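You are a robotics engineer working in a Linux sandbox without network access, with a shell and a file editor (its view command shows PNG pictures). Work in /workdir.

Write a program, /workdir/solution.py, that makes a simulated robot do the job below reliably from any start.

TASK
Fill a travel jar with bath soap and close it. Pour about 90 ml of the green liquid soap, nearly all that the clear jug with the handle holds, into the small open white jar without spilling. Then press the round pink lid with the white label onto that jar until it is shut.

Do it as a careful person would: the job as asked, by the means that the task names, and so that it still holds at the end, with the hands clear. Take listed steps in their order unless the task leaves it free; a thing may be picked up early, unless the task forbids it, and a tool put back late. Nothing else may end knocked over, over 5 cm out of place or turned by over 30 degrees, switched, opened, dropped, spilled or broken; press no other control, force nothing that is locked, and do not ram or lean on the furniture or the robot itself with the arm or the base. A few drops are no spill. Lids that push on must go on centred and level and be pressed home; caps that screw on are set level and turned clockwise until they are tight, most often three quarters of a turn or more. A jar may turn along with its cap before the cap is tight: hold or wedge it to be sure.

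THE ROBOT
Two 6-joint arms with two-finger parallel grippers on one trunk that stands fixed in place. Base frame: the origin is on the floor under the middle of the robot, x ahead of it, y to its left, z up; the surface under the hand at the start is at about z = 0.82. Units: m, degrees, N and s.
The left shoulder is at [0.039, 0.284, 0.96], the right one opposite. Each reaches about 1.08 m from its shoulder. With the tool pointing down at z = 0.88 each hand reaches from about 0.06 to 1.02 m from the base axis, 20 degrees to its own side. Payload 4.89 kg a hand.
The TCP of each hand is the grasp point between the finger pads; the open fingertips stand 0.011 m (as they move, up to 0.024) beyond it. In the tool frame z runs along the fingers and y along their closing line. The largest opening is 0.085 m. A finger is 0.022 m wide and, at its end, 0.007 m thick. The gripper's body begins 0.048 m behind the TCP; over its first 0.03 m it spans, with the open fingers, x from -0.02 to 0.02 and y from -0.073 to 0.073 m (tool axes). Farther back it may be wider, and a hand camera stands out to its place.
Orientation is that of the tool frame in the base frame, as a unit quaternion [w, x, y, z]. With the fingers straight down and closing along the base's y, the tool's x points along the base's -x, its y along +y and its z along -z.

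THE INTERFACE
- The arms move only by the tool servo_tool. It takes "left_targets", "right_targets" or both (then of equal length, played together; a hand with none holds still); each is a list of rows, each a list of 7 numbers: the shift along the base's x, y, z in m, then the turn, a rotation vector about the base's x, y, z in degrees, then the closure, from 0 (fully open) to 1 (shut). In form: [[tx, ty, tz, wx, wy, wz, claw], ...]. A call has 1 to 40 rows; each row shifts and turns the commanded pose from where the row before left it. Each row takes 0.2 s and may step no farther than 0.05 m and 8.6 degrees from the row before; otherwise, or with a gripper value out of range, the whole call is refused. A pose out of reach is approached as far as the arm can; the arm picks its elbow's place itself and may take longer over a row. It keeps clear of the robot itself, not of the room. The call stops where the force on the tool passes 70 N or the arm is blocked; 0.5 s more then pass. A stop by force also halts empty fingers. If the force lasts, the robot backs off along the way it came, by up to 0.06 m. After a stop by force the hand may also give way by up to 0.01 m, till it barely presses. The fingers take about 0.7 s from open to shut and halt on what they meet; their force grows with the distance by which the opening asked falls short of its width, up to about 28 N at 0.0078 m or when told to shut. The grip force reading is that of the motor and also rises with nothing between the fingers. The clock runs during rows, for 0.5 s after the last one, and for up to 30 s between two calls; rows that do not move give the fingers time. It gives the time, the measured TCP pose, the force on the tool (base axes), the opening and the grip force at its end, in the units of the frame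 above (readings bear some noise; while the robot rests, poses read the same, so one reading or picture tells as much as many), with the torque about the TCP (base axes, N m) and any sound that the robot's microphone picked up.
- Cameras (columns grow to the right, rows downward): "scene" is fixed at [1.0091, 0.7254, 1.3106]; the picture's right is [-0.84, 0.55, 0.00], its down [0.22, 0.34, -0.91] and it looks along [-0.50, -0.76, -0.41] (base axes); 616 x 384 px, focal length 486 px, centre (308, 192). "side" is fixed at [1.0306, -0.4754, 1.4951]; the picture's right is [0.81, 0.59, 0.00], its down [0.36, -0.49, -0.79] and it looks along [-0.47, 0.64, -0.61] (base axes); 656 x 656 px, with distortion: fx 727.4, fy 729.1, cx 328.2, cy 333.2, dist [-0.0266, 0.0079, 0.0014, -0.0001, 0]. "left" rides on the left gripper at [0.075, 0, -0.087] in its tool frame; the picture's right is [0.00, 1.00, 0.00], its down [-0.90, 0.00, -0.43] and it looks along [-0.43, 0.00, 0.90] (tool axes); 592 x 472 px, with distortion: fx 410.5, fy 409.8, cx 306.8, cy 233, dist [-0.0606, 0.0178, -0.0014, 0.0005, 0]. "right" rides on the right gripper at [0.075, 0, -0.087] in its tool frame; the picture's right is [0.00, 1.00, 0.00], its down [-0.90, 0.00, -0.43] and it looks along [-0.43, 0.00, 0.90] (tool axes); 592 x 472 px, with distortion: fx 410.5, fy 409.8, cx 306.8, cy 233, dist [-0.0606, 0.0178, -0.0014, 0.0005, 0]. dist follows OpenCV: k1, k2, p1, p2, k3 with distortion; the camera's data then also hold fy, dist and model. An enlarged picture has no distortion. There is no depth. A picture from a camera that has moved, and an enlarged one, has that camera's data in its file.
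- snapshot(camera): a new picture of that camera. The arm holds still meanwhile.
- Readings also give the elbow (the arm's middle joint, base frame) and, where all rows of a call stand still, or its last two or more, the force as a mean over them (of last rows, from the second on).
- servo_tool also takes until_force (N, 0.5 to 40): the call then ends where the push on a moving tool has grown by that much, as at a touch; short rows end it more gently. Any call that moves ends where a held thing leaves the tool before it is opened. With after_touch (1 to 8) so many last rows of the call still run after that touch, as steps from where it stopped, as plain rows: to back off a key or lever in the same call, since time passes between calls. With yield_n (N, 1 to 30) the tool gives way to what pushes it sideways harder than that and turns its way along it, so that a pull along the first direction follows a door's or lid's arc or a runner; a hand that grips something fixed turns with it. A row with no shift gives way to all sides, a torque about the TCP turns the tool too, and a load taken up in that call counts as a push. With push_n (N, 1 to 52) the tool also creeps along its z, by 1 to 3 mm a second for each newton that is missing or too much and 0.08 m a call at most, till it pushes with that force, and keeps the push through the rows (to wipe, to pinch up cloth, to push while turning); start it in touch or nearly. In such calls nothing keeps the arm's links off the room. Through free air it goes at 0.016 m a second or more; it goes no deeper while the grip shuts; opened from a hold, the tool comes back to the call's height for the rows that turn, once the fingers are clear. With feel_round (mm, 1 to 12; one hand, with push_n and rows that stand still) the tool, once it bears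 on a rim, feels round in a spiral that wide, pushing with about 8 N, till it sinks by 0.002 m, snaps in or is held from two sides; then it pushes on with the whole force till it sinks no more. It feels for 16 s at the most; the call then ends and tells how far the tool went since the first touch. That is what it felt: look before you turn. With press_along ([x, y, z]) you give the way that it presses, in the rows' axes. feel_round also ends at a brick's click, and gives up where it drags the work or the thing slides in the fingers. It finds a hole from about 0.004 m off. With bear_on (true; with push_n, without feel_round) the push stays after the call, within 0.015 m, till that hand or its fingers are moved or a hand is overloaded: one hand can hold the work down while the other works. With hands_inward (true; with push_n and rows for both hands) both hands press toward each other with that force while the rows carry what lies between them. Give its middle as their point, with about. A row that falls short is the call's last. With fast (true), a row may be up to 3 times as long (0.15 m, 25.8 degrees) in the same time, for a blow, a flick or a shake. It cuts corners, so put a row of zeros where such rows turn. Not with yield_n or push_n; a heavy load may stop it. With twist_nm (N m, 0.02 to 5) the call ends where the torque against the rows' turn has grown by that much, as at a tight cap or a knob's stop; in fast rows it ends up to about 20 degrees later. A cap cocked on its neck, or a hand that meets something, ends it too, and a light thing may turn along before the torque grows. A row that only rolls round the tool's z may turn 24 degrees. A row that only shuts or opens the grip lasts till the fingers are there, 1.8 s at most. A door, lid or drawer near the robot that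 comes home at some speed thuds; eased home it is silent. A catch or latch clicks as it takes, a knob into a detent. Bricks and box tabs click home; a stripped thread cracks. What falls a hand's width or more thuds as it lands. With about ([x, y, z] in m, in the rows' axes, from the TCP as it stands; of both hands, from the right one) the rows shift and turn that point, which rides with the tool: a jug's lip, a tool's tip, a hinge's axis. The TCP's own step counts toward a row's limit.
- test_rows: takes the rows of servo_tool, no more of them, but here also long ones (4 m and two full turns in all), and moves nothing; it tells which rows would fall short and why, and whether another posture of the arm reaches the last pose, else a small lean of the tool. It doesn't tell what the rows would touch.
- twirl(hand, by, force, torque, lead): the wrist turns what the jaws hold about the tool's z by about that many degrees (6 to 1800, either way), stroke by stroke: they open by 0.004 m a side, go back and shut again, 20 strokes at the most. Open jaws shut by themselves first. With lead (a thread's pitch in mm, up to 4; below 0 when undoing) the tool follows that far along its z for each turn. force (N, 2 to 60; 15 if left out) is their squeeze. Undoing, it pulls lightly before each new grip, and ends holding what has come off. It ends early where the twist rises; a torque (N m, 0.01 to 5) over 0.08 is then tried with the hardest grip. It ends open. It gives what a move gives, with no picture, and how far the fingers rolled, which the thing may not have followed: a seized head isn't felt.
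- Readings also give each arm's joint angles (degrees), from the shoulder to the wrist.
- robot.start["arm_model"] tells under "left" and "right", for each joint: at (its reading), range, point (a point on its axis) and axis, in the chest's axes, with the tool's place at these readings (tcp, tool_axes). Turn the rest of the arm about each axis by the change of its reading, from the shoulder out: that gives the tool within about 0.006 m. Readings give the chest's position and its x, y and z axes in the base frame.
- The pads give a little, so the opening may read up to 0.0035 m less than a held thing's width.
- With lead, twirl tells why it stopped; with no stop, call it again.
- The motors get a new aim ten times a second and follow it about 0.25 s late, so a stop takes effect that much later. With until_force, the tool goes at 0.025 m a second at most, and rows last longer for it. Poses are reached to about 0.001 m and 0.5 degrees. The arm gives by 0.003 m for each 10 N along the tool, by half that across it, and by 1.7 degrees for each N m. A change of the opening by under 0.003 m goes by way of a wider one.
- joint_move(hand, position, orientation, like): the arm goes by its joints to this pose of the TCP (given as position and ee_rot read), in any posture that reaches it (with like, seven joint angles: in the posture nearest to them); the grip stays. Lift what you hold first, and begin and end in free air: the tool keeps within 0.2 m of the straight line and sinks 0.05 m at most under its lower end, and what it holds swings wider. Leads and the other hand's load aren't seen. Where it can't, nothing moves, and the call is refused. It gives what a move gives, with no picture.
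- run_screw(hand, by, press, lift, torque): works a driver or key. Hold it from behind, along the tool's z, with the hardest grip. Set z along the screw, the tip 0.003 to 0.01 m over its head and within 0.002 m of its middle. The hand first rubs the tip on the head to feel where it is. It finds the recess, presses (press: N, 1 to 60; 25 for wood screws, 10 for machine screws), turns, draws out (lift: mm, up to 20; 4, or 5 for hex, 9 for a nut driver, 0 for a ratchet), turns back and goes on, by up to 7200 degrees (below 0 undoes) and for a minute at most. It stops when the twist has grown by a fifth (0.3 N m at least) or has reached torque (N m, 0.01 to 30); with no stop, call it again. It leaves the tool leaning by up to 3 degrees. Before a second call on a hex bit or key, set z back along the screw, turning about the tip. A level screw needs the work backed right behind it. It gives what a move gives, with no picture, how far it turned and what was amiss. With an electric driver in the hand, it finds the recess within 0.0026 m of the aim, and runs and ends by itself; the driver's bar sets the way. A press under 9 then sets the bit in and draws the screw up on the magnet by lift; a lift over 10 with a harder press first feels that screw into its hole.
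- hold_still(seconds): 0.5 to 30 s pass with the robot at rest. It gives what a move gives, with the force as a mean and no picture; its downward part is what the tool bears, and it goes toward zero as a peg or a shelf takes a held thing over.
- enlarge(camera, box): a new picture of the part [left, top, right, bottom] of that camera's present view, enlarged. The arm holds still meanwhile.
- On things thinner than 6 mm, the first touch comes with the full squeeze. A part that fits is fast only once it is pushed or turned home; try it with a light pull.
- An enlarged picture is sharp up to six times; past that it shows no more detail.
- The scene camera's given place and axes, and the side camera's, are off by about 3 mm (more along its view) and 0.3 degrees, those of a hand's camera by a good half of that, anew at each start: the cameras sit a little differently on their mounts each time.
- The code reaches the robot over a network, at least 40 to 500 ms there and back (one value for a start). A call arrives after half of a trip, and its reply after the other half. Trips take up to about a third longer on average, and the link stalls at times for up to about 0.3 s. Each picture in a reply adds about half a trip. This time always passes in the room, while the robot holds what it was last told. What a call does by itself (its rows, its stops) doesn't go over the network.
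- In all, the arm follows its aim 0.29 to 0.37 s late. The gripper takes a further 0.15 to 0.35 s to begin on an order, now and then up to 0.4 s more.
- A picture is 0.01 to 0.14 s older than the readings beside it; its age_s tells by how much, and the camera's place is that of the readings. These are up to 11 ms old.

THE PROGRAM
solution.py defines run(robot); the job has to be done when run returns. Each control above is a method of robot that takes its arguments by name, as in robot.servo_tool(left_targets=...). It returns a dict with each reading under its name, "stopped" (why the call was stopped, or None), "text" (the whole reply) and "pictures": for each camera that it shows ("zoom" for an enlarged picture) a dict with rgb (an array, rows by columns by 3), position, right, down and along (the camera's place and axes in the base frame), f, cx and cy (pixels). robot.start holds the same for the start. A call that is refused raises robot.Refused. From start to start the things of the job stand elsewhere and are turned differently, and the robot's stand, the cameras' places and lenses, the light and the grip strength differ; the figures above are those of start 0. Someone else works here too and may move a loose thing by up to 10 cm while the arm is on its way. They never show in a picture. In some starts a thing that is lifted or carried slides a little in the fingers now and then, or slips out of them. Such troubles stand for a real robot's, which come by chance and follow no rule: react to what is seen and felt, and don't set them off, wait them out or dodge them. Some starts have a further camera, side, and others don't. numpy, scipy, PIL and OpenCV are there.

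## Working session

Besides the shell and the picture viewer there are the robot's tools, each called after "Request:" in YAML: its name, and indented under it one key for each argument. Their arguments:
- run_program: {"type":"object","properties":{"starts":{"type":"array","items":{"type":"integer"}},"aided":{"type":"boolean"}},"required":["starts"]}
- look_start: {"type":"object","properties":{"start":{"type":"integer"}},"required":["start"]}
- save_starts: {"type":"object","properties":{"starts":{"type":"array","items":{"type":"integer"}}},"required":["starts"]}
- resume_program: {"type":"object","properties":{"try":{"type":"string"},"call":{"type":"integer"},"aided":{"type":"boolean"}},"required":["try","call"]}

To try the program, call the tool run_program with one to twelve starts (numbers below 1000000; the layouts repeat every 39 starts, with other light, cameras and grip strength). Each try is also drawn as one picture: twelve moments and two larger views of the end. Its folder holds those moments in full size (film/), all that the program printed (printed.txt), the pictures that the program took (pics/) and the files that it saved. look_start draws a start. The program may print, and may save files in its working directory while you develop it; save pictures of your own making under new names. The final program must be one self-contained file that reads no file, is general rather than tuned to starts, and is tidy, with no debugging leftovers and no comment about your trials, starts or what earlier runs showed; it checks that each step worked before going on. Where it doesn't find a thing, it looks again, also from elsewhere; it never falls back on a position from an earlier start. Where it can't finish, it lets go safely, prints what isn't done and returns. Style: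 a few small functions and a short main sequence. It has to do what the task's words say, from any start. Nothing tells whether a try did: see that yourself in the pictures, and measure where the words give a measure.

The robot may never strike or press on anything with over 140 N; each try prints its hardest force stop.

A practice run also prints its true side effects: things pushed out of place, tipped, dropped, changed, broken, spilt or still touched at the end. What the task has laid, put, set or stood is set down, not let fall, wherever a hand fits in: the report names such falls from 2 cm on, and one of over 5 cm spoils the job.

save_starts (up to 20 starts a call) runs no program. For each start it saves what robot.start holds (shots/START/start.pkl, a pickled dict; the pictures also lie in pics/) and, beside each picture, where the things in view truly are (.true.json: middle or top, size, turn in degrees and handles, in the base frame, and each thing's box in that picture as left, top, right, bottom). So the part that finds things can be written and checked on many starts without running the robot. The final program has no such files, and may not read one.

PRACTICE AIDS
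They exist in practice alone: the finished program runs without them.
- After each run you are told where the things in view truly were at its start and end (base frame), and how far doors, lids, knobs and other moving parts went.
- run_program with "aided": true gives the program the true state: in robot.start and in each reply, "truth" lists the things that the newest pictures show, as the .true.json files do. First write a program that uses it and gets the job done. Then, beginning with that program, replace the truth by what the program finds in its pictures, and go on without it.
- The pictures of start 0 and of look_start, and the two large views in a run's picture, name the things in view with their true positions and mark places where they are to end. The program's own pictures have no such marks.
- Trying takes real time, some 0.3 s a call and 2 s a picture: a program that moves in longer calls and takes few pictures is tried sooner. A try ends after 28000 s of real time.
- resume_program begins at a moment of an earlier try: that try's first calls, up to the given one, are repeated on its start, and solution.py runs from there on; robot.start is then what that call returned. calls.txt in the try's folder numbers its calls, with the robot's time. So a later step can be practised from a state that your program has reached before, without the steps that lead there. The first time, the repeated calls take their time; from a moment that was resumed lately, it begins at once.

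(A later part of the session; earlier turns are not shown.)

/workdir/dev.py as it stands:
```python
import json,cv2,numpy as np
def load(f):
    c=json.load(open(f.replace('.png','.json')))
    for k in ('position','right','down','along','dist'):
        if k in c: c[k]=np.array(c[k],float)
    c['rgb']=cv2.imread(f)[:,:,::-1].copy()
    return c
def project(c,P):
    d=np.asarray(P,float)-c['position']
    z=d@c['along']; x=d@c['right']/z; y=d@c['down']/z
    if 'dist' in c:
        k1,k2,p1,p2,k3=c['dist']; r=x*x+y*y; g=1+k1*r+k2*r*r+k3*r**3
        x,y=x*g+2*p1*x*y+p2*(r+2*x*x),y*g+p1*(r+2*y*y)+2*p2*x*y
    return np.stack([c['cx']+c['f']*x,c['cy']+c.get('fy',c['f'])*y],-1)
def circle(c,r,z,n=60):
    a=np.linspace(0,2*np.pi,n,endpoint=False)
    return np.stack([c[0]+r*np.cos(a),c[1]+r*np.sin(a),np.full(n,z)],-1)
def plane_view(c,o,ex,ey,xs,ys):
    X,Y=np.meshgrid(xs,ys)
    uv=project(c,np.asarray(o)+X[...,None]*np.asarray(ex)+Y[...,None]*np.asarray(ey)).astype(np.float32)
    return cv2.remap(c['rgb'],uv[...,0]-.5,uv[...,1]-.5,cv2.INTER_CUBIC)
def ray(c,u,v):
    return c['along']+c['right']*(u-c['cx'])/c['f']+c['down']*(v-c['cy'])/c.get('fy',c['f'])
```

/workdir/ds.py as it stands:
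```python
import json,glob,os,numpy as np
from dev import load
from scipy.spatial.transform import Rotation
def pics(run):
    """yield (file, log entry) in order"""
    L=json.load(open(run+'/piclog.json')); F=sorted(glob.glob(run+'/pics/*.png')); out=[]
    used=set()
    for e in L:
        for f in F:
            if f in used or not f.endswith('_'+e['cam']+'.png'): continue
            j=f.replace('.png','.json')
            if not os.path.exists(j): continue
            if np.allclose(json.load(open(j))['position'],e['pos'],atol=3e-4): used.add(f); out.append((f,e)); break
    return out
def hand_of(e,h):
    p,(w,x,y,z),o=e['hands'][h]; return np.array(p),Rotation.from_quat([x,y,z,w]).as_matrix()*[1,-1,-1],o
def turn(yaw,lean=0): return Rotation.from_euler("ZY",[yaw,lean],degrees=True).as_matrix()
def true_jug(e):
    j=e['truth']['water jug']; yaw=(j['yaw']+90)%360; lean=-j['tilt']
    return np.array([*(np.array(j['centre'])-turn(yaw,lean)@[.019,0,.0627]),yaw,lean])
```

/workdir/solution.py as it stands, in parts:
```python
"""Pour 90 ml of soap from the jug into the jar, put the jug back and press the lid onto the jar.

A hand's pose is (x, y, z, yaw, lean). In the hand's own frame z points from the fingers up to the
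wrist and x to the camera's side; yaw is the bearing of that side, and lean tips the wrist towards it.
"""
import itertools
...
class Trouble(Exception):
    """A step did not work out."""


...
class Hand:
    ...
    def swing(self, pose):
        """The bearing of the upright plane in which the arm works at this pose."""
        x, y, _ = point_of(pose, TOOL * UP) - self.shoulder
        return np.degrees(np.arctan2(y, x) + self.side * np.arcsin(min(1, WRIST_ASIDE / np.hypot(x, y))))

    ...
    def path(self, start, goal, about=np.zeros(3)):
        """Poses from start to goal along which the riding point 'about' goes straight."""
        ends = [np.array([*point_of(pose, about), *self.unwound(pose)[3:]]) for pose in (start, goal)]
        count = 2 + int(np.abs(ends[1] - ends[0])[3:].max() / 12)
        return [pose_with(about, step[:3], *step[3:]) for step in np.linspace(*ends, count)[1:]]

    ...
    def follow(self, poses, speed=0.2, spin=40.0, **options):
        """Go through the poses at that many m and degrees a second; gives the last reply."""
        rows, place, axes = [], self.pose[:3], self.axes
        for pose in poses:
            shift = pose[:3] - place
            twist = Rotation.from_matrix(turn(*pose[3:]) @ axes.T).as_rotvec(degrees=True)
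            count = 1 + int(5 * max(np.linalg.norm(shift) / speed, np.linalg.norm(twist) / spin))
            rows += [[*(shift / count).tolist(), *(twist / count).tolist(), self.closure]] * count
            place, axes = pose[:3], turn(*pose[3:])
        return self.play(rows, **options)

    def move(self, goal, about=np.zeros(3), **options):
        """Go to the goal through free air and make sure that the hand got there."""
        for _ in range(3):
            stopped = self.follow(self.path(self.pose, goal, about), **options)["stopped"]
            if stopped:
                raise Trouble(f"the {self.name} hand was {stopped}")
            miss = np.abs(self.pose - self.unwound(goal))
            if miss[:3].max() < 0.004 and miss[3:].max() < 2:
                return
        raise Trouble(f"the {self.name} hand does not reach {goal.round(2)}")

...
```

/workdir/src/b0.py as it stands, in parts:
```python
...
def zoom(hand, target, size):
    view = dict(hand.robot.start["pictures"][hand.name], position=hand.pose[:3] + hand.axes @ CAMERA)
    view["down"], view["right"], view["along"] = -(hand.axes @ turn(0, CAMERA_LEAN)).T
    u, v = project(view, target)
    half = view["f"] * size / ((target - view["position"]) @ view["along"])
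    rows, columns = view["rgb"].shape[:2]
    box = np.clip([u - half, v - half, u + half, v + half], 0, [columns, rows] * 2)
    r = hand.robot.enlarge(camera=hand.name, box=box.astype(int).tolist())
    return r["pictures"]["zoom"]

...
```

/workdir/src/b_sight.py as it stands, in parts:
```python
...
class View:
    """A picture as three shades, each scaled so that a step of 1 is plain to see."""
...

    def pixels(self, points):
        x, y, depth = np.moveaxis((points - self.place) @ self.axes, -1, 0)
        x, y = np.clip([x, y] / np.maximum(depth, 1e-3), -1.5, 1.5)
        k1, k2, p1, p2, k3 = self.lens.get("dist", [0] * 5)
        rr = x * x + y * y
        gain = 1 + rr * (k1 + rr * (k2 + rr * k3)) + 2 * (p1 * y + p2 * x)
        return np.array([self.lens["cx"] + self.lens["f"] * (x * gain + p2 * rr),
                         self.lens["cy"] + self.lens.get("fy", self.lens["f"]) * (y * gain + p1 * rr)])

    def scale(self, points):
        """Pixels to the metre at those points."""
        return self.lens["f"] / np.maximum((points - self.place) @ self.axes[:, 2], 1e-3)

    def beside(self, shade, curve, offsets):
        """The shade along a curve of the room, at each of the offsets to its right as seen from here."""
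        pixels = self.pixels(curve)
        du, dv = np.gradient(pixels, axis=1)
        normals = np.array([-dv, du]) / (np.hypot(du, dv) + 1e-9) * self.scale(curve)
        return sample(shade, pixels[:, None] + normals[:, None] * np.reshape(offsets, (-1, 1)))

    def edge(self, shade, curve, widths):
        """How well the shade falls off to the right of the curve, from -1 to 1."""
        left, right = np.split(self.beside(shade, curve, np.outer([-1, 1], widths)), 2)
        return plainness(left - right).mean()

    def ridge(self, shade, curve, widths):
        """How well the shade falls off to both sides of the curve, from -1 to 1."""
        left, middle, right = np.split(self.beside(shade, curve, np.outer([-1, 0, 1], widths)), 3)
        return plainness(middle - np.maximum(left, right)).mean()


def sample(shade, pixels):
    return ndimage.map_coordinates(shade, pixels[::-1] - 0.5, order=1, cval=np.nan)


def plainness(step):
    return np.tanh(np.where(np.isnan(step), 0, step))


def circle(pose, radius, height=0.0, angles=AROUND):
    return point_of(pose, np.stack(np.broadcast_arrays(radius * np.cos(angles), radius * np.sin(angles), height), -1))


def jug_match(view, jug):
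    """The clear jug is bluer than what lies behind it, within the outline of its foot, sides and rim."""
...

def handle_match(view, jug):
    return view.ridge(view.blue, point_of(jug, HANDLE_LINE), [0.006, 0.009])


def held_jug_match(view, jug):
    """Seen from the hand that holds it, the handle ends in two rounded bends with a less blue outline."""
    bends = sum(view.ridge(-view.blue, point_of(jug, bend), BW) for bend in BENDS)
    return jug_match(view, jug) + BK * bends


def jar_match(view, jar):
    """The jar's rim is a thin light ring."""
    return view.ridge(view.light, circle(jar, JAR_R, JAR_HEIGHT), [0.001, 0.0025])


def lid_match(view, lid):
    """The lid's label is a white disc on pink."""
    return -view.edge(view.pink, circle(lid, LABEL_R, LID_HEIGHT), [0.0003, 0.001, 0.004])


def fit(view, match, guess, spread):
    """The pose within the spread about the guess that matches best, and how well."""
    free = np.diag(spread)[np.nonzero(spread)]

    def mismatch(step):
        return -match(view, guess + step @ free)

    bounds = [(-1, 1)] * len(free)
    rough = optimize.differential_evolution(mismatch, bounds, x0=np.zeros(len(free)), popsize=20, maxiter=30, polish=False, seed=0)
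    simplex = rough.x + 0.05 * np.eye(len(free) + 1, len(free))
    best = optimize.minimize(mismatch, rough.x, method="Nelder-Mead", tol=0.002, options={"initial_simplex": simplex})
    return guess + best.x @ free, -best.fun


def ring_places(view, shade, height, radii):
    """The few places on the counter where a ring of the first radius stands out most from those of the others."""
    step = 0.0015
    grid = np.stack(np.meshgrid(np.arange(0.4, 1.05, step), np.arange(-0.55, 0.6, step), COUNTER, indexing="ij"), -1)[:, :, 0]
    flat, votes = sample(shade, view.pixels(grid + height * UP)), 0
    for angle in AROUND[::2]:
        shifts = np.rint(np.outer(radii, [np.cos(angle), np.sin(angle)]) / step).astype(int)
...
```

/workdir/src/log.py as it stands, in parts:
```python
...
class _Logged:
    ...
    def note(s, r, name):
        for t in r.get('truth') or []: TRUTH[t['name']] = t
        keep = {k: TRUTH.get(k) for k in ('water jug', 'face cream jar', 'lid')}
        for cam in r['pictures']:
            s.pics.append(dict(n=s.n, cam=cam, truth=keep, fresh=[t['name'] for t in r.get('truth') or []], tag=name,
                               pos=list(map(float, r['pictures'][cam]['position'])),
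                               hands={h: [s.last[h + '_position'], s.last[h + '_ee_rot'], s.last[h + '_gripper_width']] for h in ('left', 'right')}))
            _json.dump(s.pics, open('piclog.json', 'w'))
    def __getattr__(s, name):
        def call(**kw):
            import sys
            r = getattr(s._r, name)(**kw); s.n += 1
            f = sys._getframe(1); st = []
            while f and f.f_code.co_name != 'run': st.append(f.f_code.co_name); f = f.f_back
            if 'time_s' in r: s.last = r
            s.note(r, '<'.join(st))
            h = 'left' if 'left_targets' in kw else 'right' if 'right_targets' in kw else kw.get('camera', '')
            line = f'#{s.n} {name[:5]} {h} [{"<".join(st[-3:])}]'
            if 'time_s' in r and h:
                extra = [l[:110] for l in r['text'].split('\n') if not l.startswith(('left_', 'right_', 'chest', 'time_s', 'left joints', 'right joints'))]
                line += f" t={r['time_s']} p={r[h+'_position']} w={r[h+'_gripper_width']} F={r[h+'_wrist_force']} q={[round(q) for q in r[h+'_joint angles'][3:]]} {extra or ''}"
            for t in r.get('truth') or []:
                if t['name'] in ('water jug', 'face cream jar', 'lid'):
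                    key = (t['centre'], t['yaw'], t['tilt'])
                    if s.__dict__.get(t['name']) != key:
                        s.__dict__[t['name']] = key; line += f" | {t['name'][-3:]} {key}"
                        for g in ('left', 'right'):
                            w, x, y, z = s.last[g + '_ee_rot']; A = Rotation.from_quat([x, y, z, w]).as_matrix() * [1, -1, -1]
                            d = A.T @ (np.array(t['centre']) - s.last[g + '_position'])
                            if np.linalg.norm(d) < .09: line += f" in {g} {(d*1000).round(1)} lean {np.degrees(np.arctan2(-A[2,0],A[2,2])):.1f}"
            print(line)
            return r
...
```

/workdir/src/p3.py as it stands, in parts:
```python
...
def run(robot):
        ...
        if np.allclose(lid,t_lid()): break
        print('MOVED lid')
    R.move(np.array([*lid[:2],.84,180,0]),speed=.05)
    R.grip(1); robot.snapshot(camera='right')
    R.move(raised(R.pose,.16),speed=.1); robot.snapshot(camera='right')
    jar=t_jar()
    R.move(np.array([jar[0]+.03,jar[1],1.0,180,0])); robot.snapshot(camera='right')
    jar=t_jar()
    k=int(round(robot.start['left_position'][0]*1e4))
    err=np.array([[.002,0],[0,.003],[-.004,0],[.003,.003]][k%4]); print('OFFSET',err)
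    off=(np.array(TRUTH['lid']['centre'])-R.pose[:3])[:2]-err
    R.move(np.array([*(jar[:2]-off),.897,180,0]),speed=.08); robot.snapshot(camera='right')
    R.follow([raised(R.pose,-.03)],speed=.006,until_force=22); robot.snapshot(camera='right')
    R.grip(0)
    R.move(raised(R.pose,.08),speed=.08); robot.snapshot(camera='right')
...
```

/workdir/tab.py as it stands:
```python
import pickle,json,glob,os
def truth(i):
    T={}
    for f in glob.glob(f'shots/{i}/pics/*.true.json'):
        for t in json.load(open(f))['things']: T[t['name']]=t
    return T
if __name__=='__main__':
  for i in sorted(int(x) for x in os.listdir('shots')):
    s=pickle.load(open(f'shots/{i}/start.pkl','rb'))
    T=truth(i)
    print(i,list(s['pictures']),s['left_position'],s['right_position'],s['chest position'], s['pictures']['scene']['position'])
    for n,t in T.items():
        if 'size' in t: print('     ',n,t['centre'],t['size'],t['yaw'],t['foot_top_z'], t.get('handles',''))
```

```bash
cd /workdir && mkdir -p old && cp -r src old/src1 && rm src/b0.py src/p3.py && cat > src/a_motion.py <<'E'
"""Pour 90 ml of soap from the jug into the jar, put the jug back and press the lid onto the jar.

A pose is (x, y, z, yaw, lean). In a hand's own frame z points from the fingers up to the wrist and
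x to the camera's side; yaw is the bearing of that side, and lean tips the wrist towards it.
"""
import itertools
from collections import namedtuple

import cv2
import numpy as np
from scipy import ndimage, optimize
from scipy.spatial.transform import Rotation

COUNTER = 0.82
UP = np.array([0.0, 0.0, 1.0])
AROUND = np.radians(np.arange(0, 360, 4))

# The robot.
CAMERA, CAMERA_LEAN = np.array([0.075, 0.0, 0.087]), 25.5
SHOULDER = np.array([0.06, 0.42, 0.96])
REACH, WRIST_ASIDE, WRIST_AHEAD, TOOL, FINGERTIP = 0.807, 0.134, 0.1, 0.242, 0.024

# The things. A thing's pose is that of the middle of its foot; the jug's x points to its handle.
JUG_HEIGHT, JUG_FOOT_R, JUG_TAPER, SOAP_HEIGHT = 0.125, 0.0436, 0.07, 0.021
LIP, BELLY, HANDLE = np.array([[-0.052, 0, JUG_HEIGHT], [0, 0, 0.06], [0.077, 0, 0.092]])
HANDLE_LINE = np.array([[56, 0, 109], [62, 0, 109], [68, 0, 109], [73, 0, 108], [78, 0, 106], [82, 0, 101]]) / 1000
HANDLE_BENDS = np.array([[0.0775, 0, 0.0415, 0, 55], [0.074, 0, 0.108, 180, -87]])
JAR_R, JAR_HEIGHT, JAR_INNER_R, JAR_DEPTH = 0.0314, 0.049, 0.0305, 0.0448
LABEL_R, LID_HEIGHT, SHUT_HEIGHT = 0.0225, 0.0095, 0.053

WANTED_ML, TOLERANCE_ML = 90, 5
CARRY_TILT, FLOW_TILT, LAST_TILT = 35, 71, 98


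class Trouble(Exception):
    """A step did not work out."""


# ---------------------------------------------------------------- poses and moves

def turn(yaw, lean=0.0):
    return Rotation.from_euler("ZY", [yaw, lean], degrees=True).as_matrix()


def point_of(pose, local):
    """Where a point that rides with the pose is."""
    return pose[:3] + np.asarray(local) @ turn(*pose[3:]).T


def pose_with(local, place, yaw, lean):
    """The pose that brings a point riding with it to the place."""
    return np.array([*(place - turn(yaw, lean) @ local), yaw, lean])


def holding(held, thing):
    """The hand's pose that gives a thing its pose, where held is the thing's pose in the hand."""
    return pose_with(held[:3], thing[:3], thing[3], thing[4] - held[4])


def raised(pose, height):
    return pose + [0, 0, height, 0, 0]


def backed_off(pose, distance):
    return np.array([*point_of(pose, distance * UP), *pose[3:]])


def apart(a, b):
    return np.linalg.norm(np.subtract(a[:2], b[:2]))


def view_pose(target, distance, bearing, slant, above_middle=7.5):
    """The pose whose camera sees the target from that way, so many degrees above the picture's middle."""
    return pose_with(CAMERA, target[:3] + distance * turn(bearing, slant) @ UP, bearing, slant - CAMERA_LEAN + above_middle)


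class Hand:
    def __init__(self, robot, name):
        self.robot, self.name, self.side = robot, name, 1 if name == "left" else -1
        self.shoulder = SHOULDER * [1, self.side, 1]
        self.closure, self.held, self.view = 0.0, None, None
        self.read(robot.start)

    def read(self, reply):
        w, x, y, z = reply[self.name + "_ee_rot"]
        self.axes = axes = Rotation.from_quat([x, y, z, w]).as_matrix() * [1, -1, -1]
        angles = np.arctan2([-axes[0, 1], -axes[2, 0]], [axes[1, 1], axes[2, 2]])
        self.pose = np.array([*reply[self.name + "_position"], *np.degrees(angles)])
        self.opening = reply[self.name + "_gripper_width"]
        return reply

    def swing(self, pose):
        """The bearing of the upright plane in which the arm works at this pose."""
        x, y, _ = point_of(pose, TOOL * UP) - self.shoulder
        return np.degrees(np.arctan2(y, x) + self.side * np.arcsin(min(1, WRIST_ASIDE / np.hypot(x, y))))

    def unwound(self, pose):
        """The pose with its yaw within the scant turn that the wrist has."""
        start = self.swing(pose)
        return np.array([*pose[:3], start + np.clip((pose[3] - start) % 360, 6, 354), pose[4]])

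    def forearm_end(self, pose):
        ahead = np.cross(turn(self.swing(pose))[:, 1], turn(*pose[3:])[:, 2])
        return point_of(pose, TOOL * UP) - WRIST_AHEAD * ahead / np.linalg.norm(ahead)

    def reaches(self, *poses):
        return all(0.2 < np.linalg.norm(self.forearm_end(pose) - self.shoulder) < REACH for pose in poses)

    def path(self, start, goal, about):
        """Poses from start to goal along which the riding point 'about' goes straight."""
        ends = [np.array([*point_of(pose, about), *self.unwound(pose)[3:]]) for pose in (start, goal)]
        count = 2 + int(np.abs(ends[1] - ends[0])[3:].max() / 12)
        return [pose_with(about, step[:3], *step[3:]) for step in np.linspace(*ends, count)[1:]]

    def play(self, rows, **options):
        for first in range(0, len(rows), 40):
            reply = self.read(self.robot.servo_tool(**{self.name + "_targets": rows[first:first + 40]}, **options))
            if reply["stopped"]:
                break
        return reply

    def follow(self, poses, speed=0.2, spin=40.0, **options):
        """Go through the poses at that many m and degrees a second; gives the last reply."""
        rows, place, axes = [], self.pose[:3], self.axes
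        for pose in poses:
            shift = pose[:3] - place
            twist = Rotation.from_matrix(turn(*pose[3:]) @ axes.T).as_rotvec(degrees=True)
            count = 1 + int(5 * max(np.linalg.norm(shift) / speed, np.linalg.norm(twist) / spin))
            rows += [[*(shift / count).tolist(), *(twist / count).tolist(), self.closure]] * count
            place, axes = pose[:3], turn(*pose[3:])
        return self.play(rows, **options)

    def move(self, goal, about=np.zeros(3), **options):
        """Go to the goal through free air and make sure that the hand got there."""
        for _ in range(3):
            path = self.path(self.pose, goal, about)
            stopped = self.follow(path, **options)["stopped"]
            if stopped:
                raise Trouble(f"the {self.name} hand was held up: {stopped}")
            if np.abs(self.pose - path[-1])[:3].max() < 0.004 and np.abs(self.axes - turn(*path[-1][3:])).max() < 0.04:
                return
        raise Trouble(f"the {self.name} hand does not reach {goal.round(2)}")

    def grip(self, closure):
        self.closure = closure
        self.play([[0, 0, 0, 0, 0, 0, closure]] * 2)

    def park(self):
        home = np.array([0.42, 0.04 + 0.42 * self.side, COUNTER + 0.3, 180, 0])
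        if self.pose[2] < COUNTER + 0.2:
            self.follow([raised(self.pose, COUNTER + 0.21 - self.pose[2])])
        if apart(self.pose, home) > 0.01:
            self.move(home)

    def look(self):
        self.view = View(self.robot.snapshot(camera=self.name)["pictures"][self.name])
        return self.view

    def zoom(self, target, size):
        """From the place of the last look, a picture enlarged to that far around the target."""
        (u, v), half = self.view.pixels(target[:3]), size * self.view.scale(target[:3])
        rows, columns = self.view.light.shape
        box = np.clip([u - half, v - half, u + half, v + half], [0, 0, 32, 32], [columns - 32, rows - 32, columns, rows])
        return View(self.robot.enlarge(camera=self.name, box=box.astype(int).tolist())["pictures"]["zoom"])

E
python - <<'E'
s=open('/workdir/src/b_sight.py').read()
s=s[:s.index("def handle_match")]
s=s.replace('''    def pixels(self''','''    def ride_with(self, hand):
        """From now on, take points in the frame of that hand."""
        self.place, self.axes = (self.place - hand.pose[:3]) @ hand.axes, hand.axes.T @ self.axes
        return self

    def pixels(self''')
s+='''def handle_match(view, jug):
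    """From above, the top of the handle is a blue stroke."""
    return view.ridge(view.blue, point_of(jug, HANDLE_LINE), [0.005, 0.008])


def held_jug_match(view, jug):
    """From the hand that holds it, the jug also shows the rounded outlines of the handle's two bends."""
    bends = (point_of(jug, circle(bend, 0.0038, angles=np.linspace(-1.2, 1.2, 15))) for bend in HANDLE_BENDS)
    shades = np.hstack([view.beside(view.blue, bend, [-0.0015, 0.0014, 0.0035]) for bend in bends])
    return jug_match(view, jug) + plainness(shades[::2] - shades[1]).mean(1) @ [0.16, 0.08]


def jar_match(view, jar):
    """The jar's rim is a thin light ring, and within it the counter's speckles do not show."""
    speckles = np.abs(np.diff(sample(view.light, view.pixels(circle(jar, 0.018, JAR_HEIGHT)))))
    return view.ridge(view.light, circle(jar, JAR_R, JAR_HEIGHT), [0.001, 0.0025]) * (1 - plainness(speckles).mean() ** 2)


def lid_match(view, lid):
    """The lid's label is a white disc on pink."""
    return -view.edge(view.pink, circle(lid, LABEL_R, LID_HEIGHT), [0.0003, 0.001, 0.004])


Thing = namedtuple("Thing", "name width height match rings votes")
JUG = Thing("jug", 0.2, JUG_HEIGHT, jug_match, votes=0.42, rings=lambda view: [
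    (1.5 * view.blue, JUG_HEIGHT, (0.049, 0.055)), (-3 * view.pink, SOAP_HEIGHT, (0.038, 0.049))])
JAR = Thing("jar", 0.066, JAR_HEIGHT, jar_match, votes=0.25, rings=lambda view: [(view.light, JAR_HEIGHT, (0.031, 0.026, 0.035))])
LID = Thing("lid", 0.072, LID_HEIGHT, lid_match, votes=0.45, rings=lambda view: [(view.pink, LID_HEIGHT, (0.03, 0.018, 0.043))])

GRID_STEP = 0.0015
GRID = np.dstack(np.broadcast_arrays(*np.ogrid[0.4:1.05:GRID_STEP, -0.55:0.6:GRID_STEP], COUNTER))


def ring_votes(view, shade, height, radii):
    """For each place on the counter, how well a ring of the first radius stands out from rings of the others."""
    flat, votes = sample(shade, view.pixels(GRID + height * UP)), []
    for angle in AROUND[::2]:
        shifts = np.rint(np.outer(radii, [np.cos(angle), np.sin(angle)]) / GRID_STEP).astype(int)
        ring, *others = (np.roll(flat, shift, (0, 1)) for shift in shifts)
        votes.append(plainness(ring - np.max(others, 0)))
    return np.mean(votes, 0)


def fit(view, match, guess, spread, about=np.zeros(3)):
    """The pose that matches best, and how well; the spread bounds its shift and its turn about the riding point."""
    free, middle = np.diag(spread)[np.nonzero(spread)], np.array([*point_of(guess, about), *guess[3:]])

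    def pose(step):
        x, y, z, yaw, lean = middle + step @ free
        return pose_with(about, [x, y, z], yaw, lean)

    best = optimize.differential_evolution(lambda step: -match(view, pose(step)), [(-1, 1)] * len(free), strategy="randtobest1bin",
                                           popsize=20, maxiter=60, tol=0.003, recombination=0.95, polish=False, seed=0)
    return pose(best.x), -best.fun


def spot(hand, thing):
    """The thing's pose if the hand's last look shows it and an enlarged picture bears that out, else None."""
    votes = np.min([ring_votes(hand.view, *ring) for ring in thing.rings(hand.view)], 0)
    peaks = (votes > thing.votes) & (votes == ndimage.maximum_filter(votes, 21))
    for place in GRID[peaks][np.argsort(-votes[peaks])[:3]]:
        view = hand.zoom(place + thing.height * UP, 0.7 * thing.width)
        pose, quality = fit(view, thing.match, np.array([*place, 0, 0]), [0.004, 0.004, 0, 0, 0])
        if quality > 0.35:
            return pose
    return None


def bare_places(view):
    """Poses on the counter with nothing around them, those right before the robot first."""
    flat = sample(view.blue, view.pixels(GRID))
    room = GRID_STEP * ndimage.distance_transform_edt(np.abs(flat - np.nanmedian(flat)) < 1.2)
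    places = GRID[::16, ::16][room[::16, ::16] > 0.07]
    return sorted((np.array([*place, 0, 0]) for place in places), key=lambda place: apart(place, (0.65, 0)))


def soap_in(view, jar, side):
    """The ml in the jar, from where the green begins on its far inner wall; 0 while that is too low to see."""
    x, y, _ = jar[:3] - view.place
    angles, depths = np.arctan2(y, x) + side * np.radians(np.arange(20, 50)), np.arange(0.002, 0.04, 0.0001)
    pink = np.median(sample(view.pink, view.pixels(circle(jar, JAR_INNER_R, JAR_HEIGHT - depths[:, None], angles))), 1)
    green = pink < pink[:20].max() - 0.27
    return np.pi * JAR_INNER_R ** 2 * (JAR_DEPTH - depths[green.argmax()]) * 1e6 if green.any() else 0.0

'''
open('/workdir/src/b_sight.py','w').write(s)
E
cat > src/c_plan.py <<'E'

# ---------------------------------------------------------------- planning

Plan = namedtuple("Plan", "hand watcher held heading lookout")


def lifted(jug):
    """The jug's pose over its place, clear of what stands on the counter."""
    return pose_with(BELLY, jug[:3] + 0.17 * UP, jug[3], -CARRY_TILT)


def pouring(jar, heading, tilt):
    """The jug's pose with its lip just short of the jar's middle and its wall clear of the rim."""
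    height = JAR_HEIGHT + np.interp(tilt, [CARRY_TILT, FLOW_TILT, 86], [0.125, 0.033, 0.02])
    return pose_with(LIP, jar[:3] + turn(heading) @ [0.004, 0, height], heading, -tilt)


def arm_balls(hand, pose):
    """Balls that stand for the hand, the wrist and the forearm: their middles and radii."""
    on_hand = point_of(pose, [0 * UP, CAMERA, 0.08 * UP, 0.16 * UP, TOOL * UP])
    on_arm = np.linspace(hand.forearm_end(pose), hand.shoulder + 0.25 * UP, 8)[:5]
    return np.vstack([on_hand, on_arm]), np.array([0.04, 0.03, 0.07, 0.05] + [0.07] * 6)


def arms_apart(hand, pose, other, other_pose):
    (a, a_radii), (b, b_radii) = arm_balls(hand, pose), arm_balls(other, other_pose)
    return (np.linalg.norm(a[:, None] - b, axis=2) - a_radii[:, None] - b_radii).min() > 0.04


def aim(hand, watcher, held, heading, jar):
    """A plan to pour from the far side of the jar, watched from the side by the other hand, or None."""
    poses = [holding(held, pouring(jar, heading, tilt)) for tilt in (CARRY_TILT, 55, FLOW_TILT, LAST_TILT)]
    if hand.reaches(*poses):
        for aside, distance, slant in itertools.product((10, 25, 40), (0.42, 0.5, 0.58), (52, 60)):
            lookout = view_pose(raised(jar, JAR_HEIGHT), distance, heading - hand.side * (90 - aside), slant)
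            if watcher.reaches(lookout) and all(arms_apart(hand, pose, watcher, lookout) for pose in poses):
                return Plan(hand, watcher, held, heading, lookout)
    return None


def plan_pour(hands, jug, jar):
    """Choose the hand, the slant of its grip and the side to pour from, so that all of the way is in reach."""
    for askew, slant, (hand, watcher) in itertools.product((0, 15), (30, 45, 15, 0), (hands, hands[::-1])):
        held, heading = pose_with(HANDLE, np.zeros(3), 0, -slant), 180 + hand.side * (90 + askew)
        grasp, start, end = (holding(held, pose) for pose in (jug, lifted(jug), pouring(jar, heading, CARRY_TILT)))
        if hand.reaches(grasp, raised(backed_off(grasp, 0.07), 0.05), start, *hand.path(start, end, point_of(held, BELLY))):
            plan = aim(hand, watcher, held, heading, jar)
            if plan:
                return plan
    return None


def top_grip(thing, pose, jug):
    """The pose in which a hand holds the lid or the jar from above, turned so as to keep off the jug."""
    def room(grip):
        corners = point_of(grip, [[0, 0.073, 0], [0, -0.073, 0], 1.3 * CAMERA])
        return min(0.03, *(min(apart(corner, jug) - 0.05, apart(corner, point_of(jug, HANDLE))) for corner in corners))

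    height = max(thing.height - 0.005, 0.02)
    return max((np.array([*pose[:2], COUNTER + height, yaw, 0]) for yaw in (180, 150, 210, 120, 240, 90, 270)), key=room)


def hand_for(hands, *places):
    """The nearer of the hands that reach all these places from above, or None."""
    poses = [raised(place, height) for place in places for height in (0.02, 0.2)]
    return min((hand for hand in hands if hand.reaches(*poses)), key=lambda hand: apart(hand.shoulder, places[0]), default=None)

E
cat > src/d_job.py <<'E'

# ---------------------------------------------------------------- finding and handling things

def survey(hands, *things):
    """Look over the counter from one vantage after another, until all the things are found."""
    found = dict.fromkeys(things)
    for x, y in ((0.58, -0.2), (0.58, 0.25), (0.68, -0.05), (0.68, 0.15), (0.5, 0.4), (0.5, -0.05), (0.68, -0.3), (0.68, 0.4)):
        hand, other = hands if y > 0 else hands[::-1]
        other.park()
        hand.move(pose_with(CAMERA, [x, y, COUNTER + 0.52], 180, -6))
        hand.look()
        found = {thing: spot(hand, thing) if pose is None else pose for thing, pose in found.items()}
        missing = [thing.name for thing, pose in found.items() if pose is None]
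        if not missing:
            hand.park()
            return found.values()
    raise Trouble(f"the {missing[0]} is nowhere to be seen")


def approach(hand, thing, pose, go_to):
    """Go up to the thing and look again, until it is where it was last seen; gives its pose."""
    for _ in range(3):
        go_to(pose)
        hand.look()
        expected, pose = pose, spot(hand, thing)
        if pose is None:
            break
        if apart(pose, expected) < 0.02:
            return pose
    raise Trouble(f"the {thing.name} is no longer where it was")


def set_down(hand, rest, closure):
    """Lower the hand until what it holds stands on the counter, let go and draw back."""
    hand.follow([raised(rest, -0.015)], speed=0.015, until_force=4)
    hand.grip(closure)
    hand.move(backed_off(hand.pose, 0.07), speed=0.1)


def pick_up(hand, thing, pose, jug):
    """Lift the lid or the jar from above; gives the pose in which the hand took it."""
    hand.closure = 0.0
    grasp = top_grip(thing, approach(hand, thing, pose, lambda pose: hand.move(raised(top_grip(thing, pose, jug), 0.16))), jug)
    hand.move(raised(grasp, 0.035))
    hand.move(grasp, speed=0.025, until_force=10)
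    hand.grip(1.0)
    if abs(hand.opening - thing.width) > 0.004:
        raise Trouble(f"the {thing.name} is not between the fingers")
    hand.move(raised(grasp, 0.16), speed=0.1)
    return grasp


def put_at(hand, rest):
    hand.move(raised(rest, 0.16), speed=0.15)
    hand.move(raised(rest, 0.02), speed=0.1)
    set_down(hand, rest, 0.0)


def bring_in_reach(hands, thing, pose, jug, suits):
    """Move the lid or the jar to a bare place on the counter that suits the next step; gives its new pose."""
    hand = hand_for(hands, pose) or hands[1]
    hand.move(pose_with(CAMERA, [0.58, 0, COUNTER + 0.52], 180, -6))
    for place in bare_places(hand.look()):
        if apart(place, jug) > 0.14 and hand_for([hand], pose, place) and suits(place):
            pick_up(hand, thing, pose, jug)
            put_at(hand, top_grip(thing, place, jug))
            hand.park()
            return place
    raise Trouble(f"the {thing.name} is out of reach")


# ---------------------------------------------------------------- pouring

def find_handle(hands, jug):
    """The jug's pose with the bearing of its handle, as seen from straight above."""
    hand = min(hands, key=lambda hand: apart(hand.shoulder, jug))
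    jug = approach(hand, JUG, jug, lambda jug: hand.move(view_pose(jug, 0.4, 180 + hand.swing(jug), 0)))
    view = hand.zoom(raised(jug, JUG_HEIGHT), 0.11)
    hand.park()
    rough = max((jug + [0, 0, 0, yaw, 0] for yaw in range(0, 360, 2)), key=lambda jug: handle_match(view, jug))
    jug, quality = fit(view, handle_match, rough, [0, 0, 0, 3, 0])
    if quality < 0.3:
        raise Trouble("the jug's handle is not to be seen")
    return jug


def take_jug(hand, held, jug):
    grasp, hand.held, hand.closure = holding(held, jug), held, 0.4
    hand.move(raised(backed_off(grasp, 0.07), 0.05))
    hand.move(backed_off(grasp, 0.07))
    seen, quality = fit(hand.look(), jug_match, jug, [0.015, 0.015, 0, 0, 0])
    if quality < 0.3 or apart(seen, jug) > 0.01:
        raise Trouble("the jug is no longer where it was")
    hand.move(grasp, speed=0.025, until_force=6)
    hand.grip(1.0)
    if not 0.007 < hand.opening < 0.014:
        raise Trouble("the jug's handle is not between the fingers")


def jug_slipped(hand, view, match):
    """Whether the jug sits otherwise in the fingers than was thought; if so, the hand's note of it is renewed."""
    if hand.opening < 0.004:
        raise Trouble("the jug has slipped out of the fingers")
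    _, before = fit(view.ride_with(hand), match, hand.held, [0.003, 0.004, 0.003, 0, 2], HANDLE)
    held, now = fit(view, match, hand.held, [0.025, 0.004, 0.025, 0, 35], HANDLE)
    if now > before + 0.06:
        hand.held = held
    return now > before + 0.06


def carry(hand, jug):
    """Bring the jug to that pose, and make up for what it slips in the fingers on the way."""
    for _ in range(3):
        hand.move(holding(hand.held, jug), point_of(hand.held, BELLY), speed=0.1, spin=30)
        if not jug_slipped(hand, hand.look(), held_jug_match):
            break


def take_places(plan, jar):
    """Bring the jug over the jar and the other hand to where it sees both."""
    plan = aim(*plan[:4], jar)
    if not plan:
        raise Trouble("the jar is out of reach")
    plan.watcher.park()
    carry(plan.hand, pouring(jar, plan.heading, CARRY_TILT))
    plan.watcher.closure = 0.0
    plan.watcher.move(plan.lookout)


def pour(hand, watcher, jar, heading):
    """Tilt the jug by ever smaller steps, until the soap in the jar and that on its way make up the amount."""
    tilt, poured, on_its_way = CARRY_TILT, 0, 0
    try:
        while poured + on_its_way < WANTED_ML and tilt < LAST_TILT:
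            tilt += 12 if tilt < FLOW_TILT else np.clip((WANTED_ML - poured) / 16, 0.6, 2.5)
            hand.move(holding(hand.held, pouring(jar, heading, tilt)), speed=0.05, spin=10)
            view = watcher.zoom(jar[:3] + turn(heading) @ [0.06, 0, 0.1], 0.12)
            if jar_match(view, jar) < 0.15:
                raise Trouble("the jar is no longer under the jug")
            before, poured = poured, soap_in(view, jar, hand.side)
            on_its_way = np.clip(poured - before + 2, 3, 8)
            jug_slipped(hand, view, jug_match)
    finally:
        for back in (min(tilt, FLOW_TILT), CARRY_TILT):
            hand.move(holding(hand.held, pouring(jar, heading, back)), point_of(hand.held, LIP), speed=0.05, spin=15)


def put_jug_back(hand, jug):
    for pose in (lifted(jug), raised(jug, 0.07), raised(jug, 0.03)):
        carry(hand, pose)
    set_down(hand, holding(hand.held, jug), 0.4)


def fill_jar(hands):
    """Pour the soap into the jar and put the jug back; gives the jug's pose."""
    jug, jar = survey(hands, JUG, JAR)
    jug = find_handle(hands, jug)
    if not plan_pour(hands, jug, jar):
        jar = bring_in_reach(hands, JAR, jar, jug, lambda place: plan_pour(hands, jug, place))
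    hand, watcher, held, heading, _ = plan = plan_pour(hands, jug, jar)
    take_jug(hand, held, jug)
    try:
        carry(hand, raised(jug, 0.06))
        carry(hand, lifted(jug))
        jar = approach(watcher, JAR, jar, lambda jar: take_places(plan, jar))
        for _ in range(3):
            poured = soap_in(watcher.zoom(raised(jar, JAR_HEIGHT), 0.05), jar, hand.side)
            if poured > WANTED_ML - TOLERANCE_ML:
                print(f"The jar holds about {poured:.0f} ml.")
                return jug
            pour(hand, watcher, jar, heading)
        raise Trouble("too little soap has come into the jar")
    finally:
        watcher.park()
        if hand.opening > 0.004:
            put_jug_back(hand, jug)


# ---------------------------------------------------------------- shutting

def seat_lid(hand, jar, jug, grasp):
    """Bring the lid down on the jar, centred and level; gives the jar's pose if the lid went home, else None."""
    yaw = top_grip(JAR, jar, jug)[3]
    jar = approach(hand, JAR, jar, lambda jar: hand.move(view_pose(raised(jar, JAR_HEIGHT), 0.24, yaw, 8.5, 17)))
    seen, _ = fit(hand.view, jar_match, jar, [0.003, 0.003, 0.008, 0, 0])
    lid = np.array([0, 0, COUNTER - grasp[2], 0, 0])
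    lid, quality = fit(hand.view.ride_with(hand), lid_match, lid, [0.012, 0.006, 0.012, 0, 20])
    if quality < 0.5 or abs(lid[4]) > 12:
        raise Trouble("the lid sits askew in the fingers")
    shut = holding(lid, raised(seen, SHUT_HEIGHT - LID_HEIGHT) + [0, 0, 0, yaw, 0])
    hand.move(raised(shut, 0.025), speed=0.08)
    hand.move(raised(shut, 0.012), speed=0.03)
    pressed = hand.follow([raised(shut, -0.015)], speed=0.006, until_force=22)
    return jar + [0, 0, 0, yaw, 0] if "snap" in pressed["text"] or hand.pose[2] < shut[2] + 0.001 else None


def press_lid(hand, jar):
    """Press on the lid's middle with the shut fingers, and see that it then sits level and low on the jar."""
    touch = raised(jar, SHUT_HEIGHT + FINGERTIP)
    hand.move(raised(touch, 0.02), speed=0.05)
    hand.grip(1.0)
    hand.follow([raised(touch, -0.015)], speed=0.008, until_force=22)
    proud = hand.pose[2] - touch[2]
    hand.closure = 0.0
    hand.move(raised(touch, 0.07), speed=0.08)
    lid, quality = fit(hand.look(), lid_match, raised(jar, SHUT_HEIGHT - LID_HEIGHT), [0.008, 0.008, 0.008, 0, 12])
    if abs(proud) > 0.003 or quality < 0.5 or abs(lid[4]) > 3:
        raise Trouble("the lid is not home on the jar")


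def shut_jar(hands, jug):
    lid, jar = survey(hands, LID, JAR)
    if not hand_for(hands, lid, jar):
        lid = bring_in_reach(hands, LID, lid, jug, lambda place: hand_for(hands, place, jar))
    hand = hand_for(hands, lid, jar)
    grasp, seated = pick_up(hand, LID, lid, jug), None
    try:
        for _ in range(3):
            seated = seat_lid(hand, jar, jug, grasp)
            if seated is not None:
                hand.grip(0.0)
                return press_lid(hand, seated)
        raise Trouble("the lid does not go on")
    finally:
        if seated is None and hand.opening > 0.05:
            hand.move(raised(hand.pose, grasp[2] + 0.16 - hand.pose[2]), speed=0.1)
            put_at(hand, grasp)


# ---------------------------------------------------------------- the job

def attempt(step, hands, *arguments):
    """Do the step, anew if it goes wrong; whatever comes of it, the hands let go and draw clear."""
    for tries_left in reversed(range(4)):
        try:
            return step(hands, *arguments)
        except (Trouble, hands[0].robot.Refused) as trouble:
            if not tries_left:
                raise
            print(f"Trying again, as {trouble}.")
        finally:
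            for hand in hands:
                if hand.closure == 1.0:
                    hand.grip(0.0 if hand.opening > 0.04 else 0.4)
                hand.park()
                hand.closure = 0.0


def run(robot):
    hands = Hand(robot, "left"), Hand(robot, "right")
    undone = "The jar is neither filled nor shut"
    try:
        jug = attempt(fill_jar, hands)
        undone = "The jar is filled but not shut"
        attempt(shut_jar, hands, jug)
        print("The jar is filled and shut.")
    except (Trouble, robot.Refused) as trouble:
        print(f"{undone}: {trouble}.")
E
cat > t5.py <<'E'
exec(''.join(open(f'src/{n}.py').read() for n in ('a_motion','b_sight','c_plan','d_job')))
import pickle,types,time
from tab import truth
from ds import true_jug,pics,load
rb=types.SimpleNamespace(start=pickle.load(open('shots/0/start.pkl','rb')))
hands=(Hand(rb,'left'),Hand(rb,'right'))
def lay(i):
    T=truth(i); return true_jug({'truth':T})*[1,1,0,1,0]+[0,0,.82,0,0],*(np.array([*T[n]['centre'][:2],.82,0,0]) for n in ('face cream jar','lid'))
if __name__=='__main__':
  for i in range(27):
    jug,jar,lid=lay(i); t=time.time()
    p=plan_pour(hands,jug,jar); h=hand_for(hands,lid,jar); H=min(hands, key=lambda hand: apart(hand.shoulder, jug)); h2=h or hand_for(hands,jar)
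    print(i,p and (p.hand.name,int(p.held[4]),p.heading,int(p.lookout[3]),int(p.lookout[4]+18)),h and h.name,top_grip(LID,lid,jug)[3],top_grip(JAR,jar,jug)[3],'top',H.reaches(view_pose(jug,.4,180+H.swing(jug),0)),'lidview',h2.reaches(view_pose(raised(jar, JAR_HEIGHT), 0.24, top_grip(JAR,jar,jug)[3], 8.5, 17)),round(time.time()-t,1))
  for x,y in ((0.58, -0.2), (0.58, 0.25), (0.68, -0.05), (0.68, 0.15), (0.5, 0.4), (0.5, -0.05), (0.68, -0.3), (0.68, 0.4),(.58,0)): print(hands[y<=0].reaches(pose_with(CAMERA, [x, y, COUNTER + 0.52], 180, -6)),end=' ')
E
python t5.py
```

```text
0 ('left', 0, 270, 190, 52) right 180.0 180.0 top True lidview True 0.0
1 None right 180.0 180.0 top True lidview True 0.0
2 None right 180.0 180.0 top False lidview False 0.0
3 ('left', -30, 270, 190, 60) right 180.0 180.0 top True lidview True 0.0
4 ('left', 0, 285, 205, 52) right 180.0 180.0 top True lidview False 0.0
5 ('left', 0, 285, 205, 52) None 180.0 180.0 top True lidview False 0.0
6 ('left', -30, 270, 190, 60) right 180.0 180.0 top True lidview True 0.0
7 ('left', -30, 270, 205, 60) None 180.0 180.0 top False lidview True 0.0
8 None right 180.0 180.0 top False lidview False 0.0
9 ('left', -30, 270, 190, 60) right 180.0 180.0 top True lidview True 0.0
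10 ('right', -15, 90, 170, 60) right 180.0 150.0 top True lidview True 0.0
11 ('left', -30, 270, 190, 60) right 180.0 180.0 top True lidview True 0.0
12 ('left', -30, 270, 190, 60) right 180.0 180.0 top False lidview True 0.0
13 ('left', -15, 270, 190, 60) right 180.0 180.0 top True lidview True 0.0
14 ('left', -15, 270, 190, 60) right 180.0 180.0 top True lidview True 0.0
15 None None 180.0 150.0 top True lidview False 0.0
16 None None 180.0 210.0 top False lidview False 0.0
17 ('left', -30, 270, 190, 60) right 180.0 180.0 top True lidview True 0.0
18 ('left', -30, 270, 190, 60) right 180.0 180.0 top True lidview True 0.0
19 ('left', -30, 270, 190, 60) right 180.0 180.0 top True lidview True 0.0
20 ('right', -45, 90, 170, 60) right 180.0 180.0 top True lidview True 0.0
21 ('left', -15, 270, 190, 60) None 180.0 180.0 top False lidview True 0.0
22 ('left', -30, 270, 190, 60) right 180.0 180.0 top True lidview True 0.0
23 ('left', -30, 270, 190, 60) right 180.0 180.0 top False lidview True 0.0
24 None right 180.0 180.0 top True lidview True 0.0
25 ('left', -15, 270, 190, 60) right 180.0 180.0 top True lidview True 0.0
26 ('left', -30, 270, 190, 60) left 180.0 210.0 top True lidview True 0.0
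True True False False True True False False False 
```

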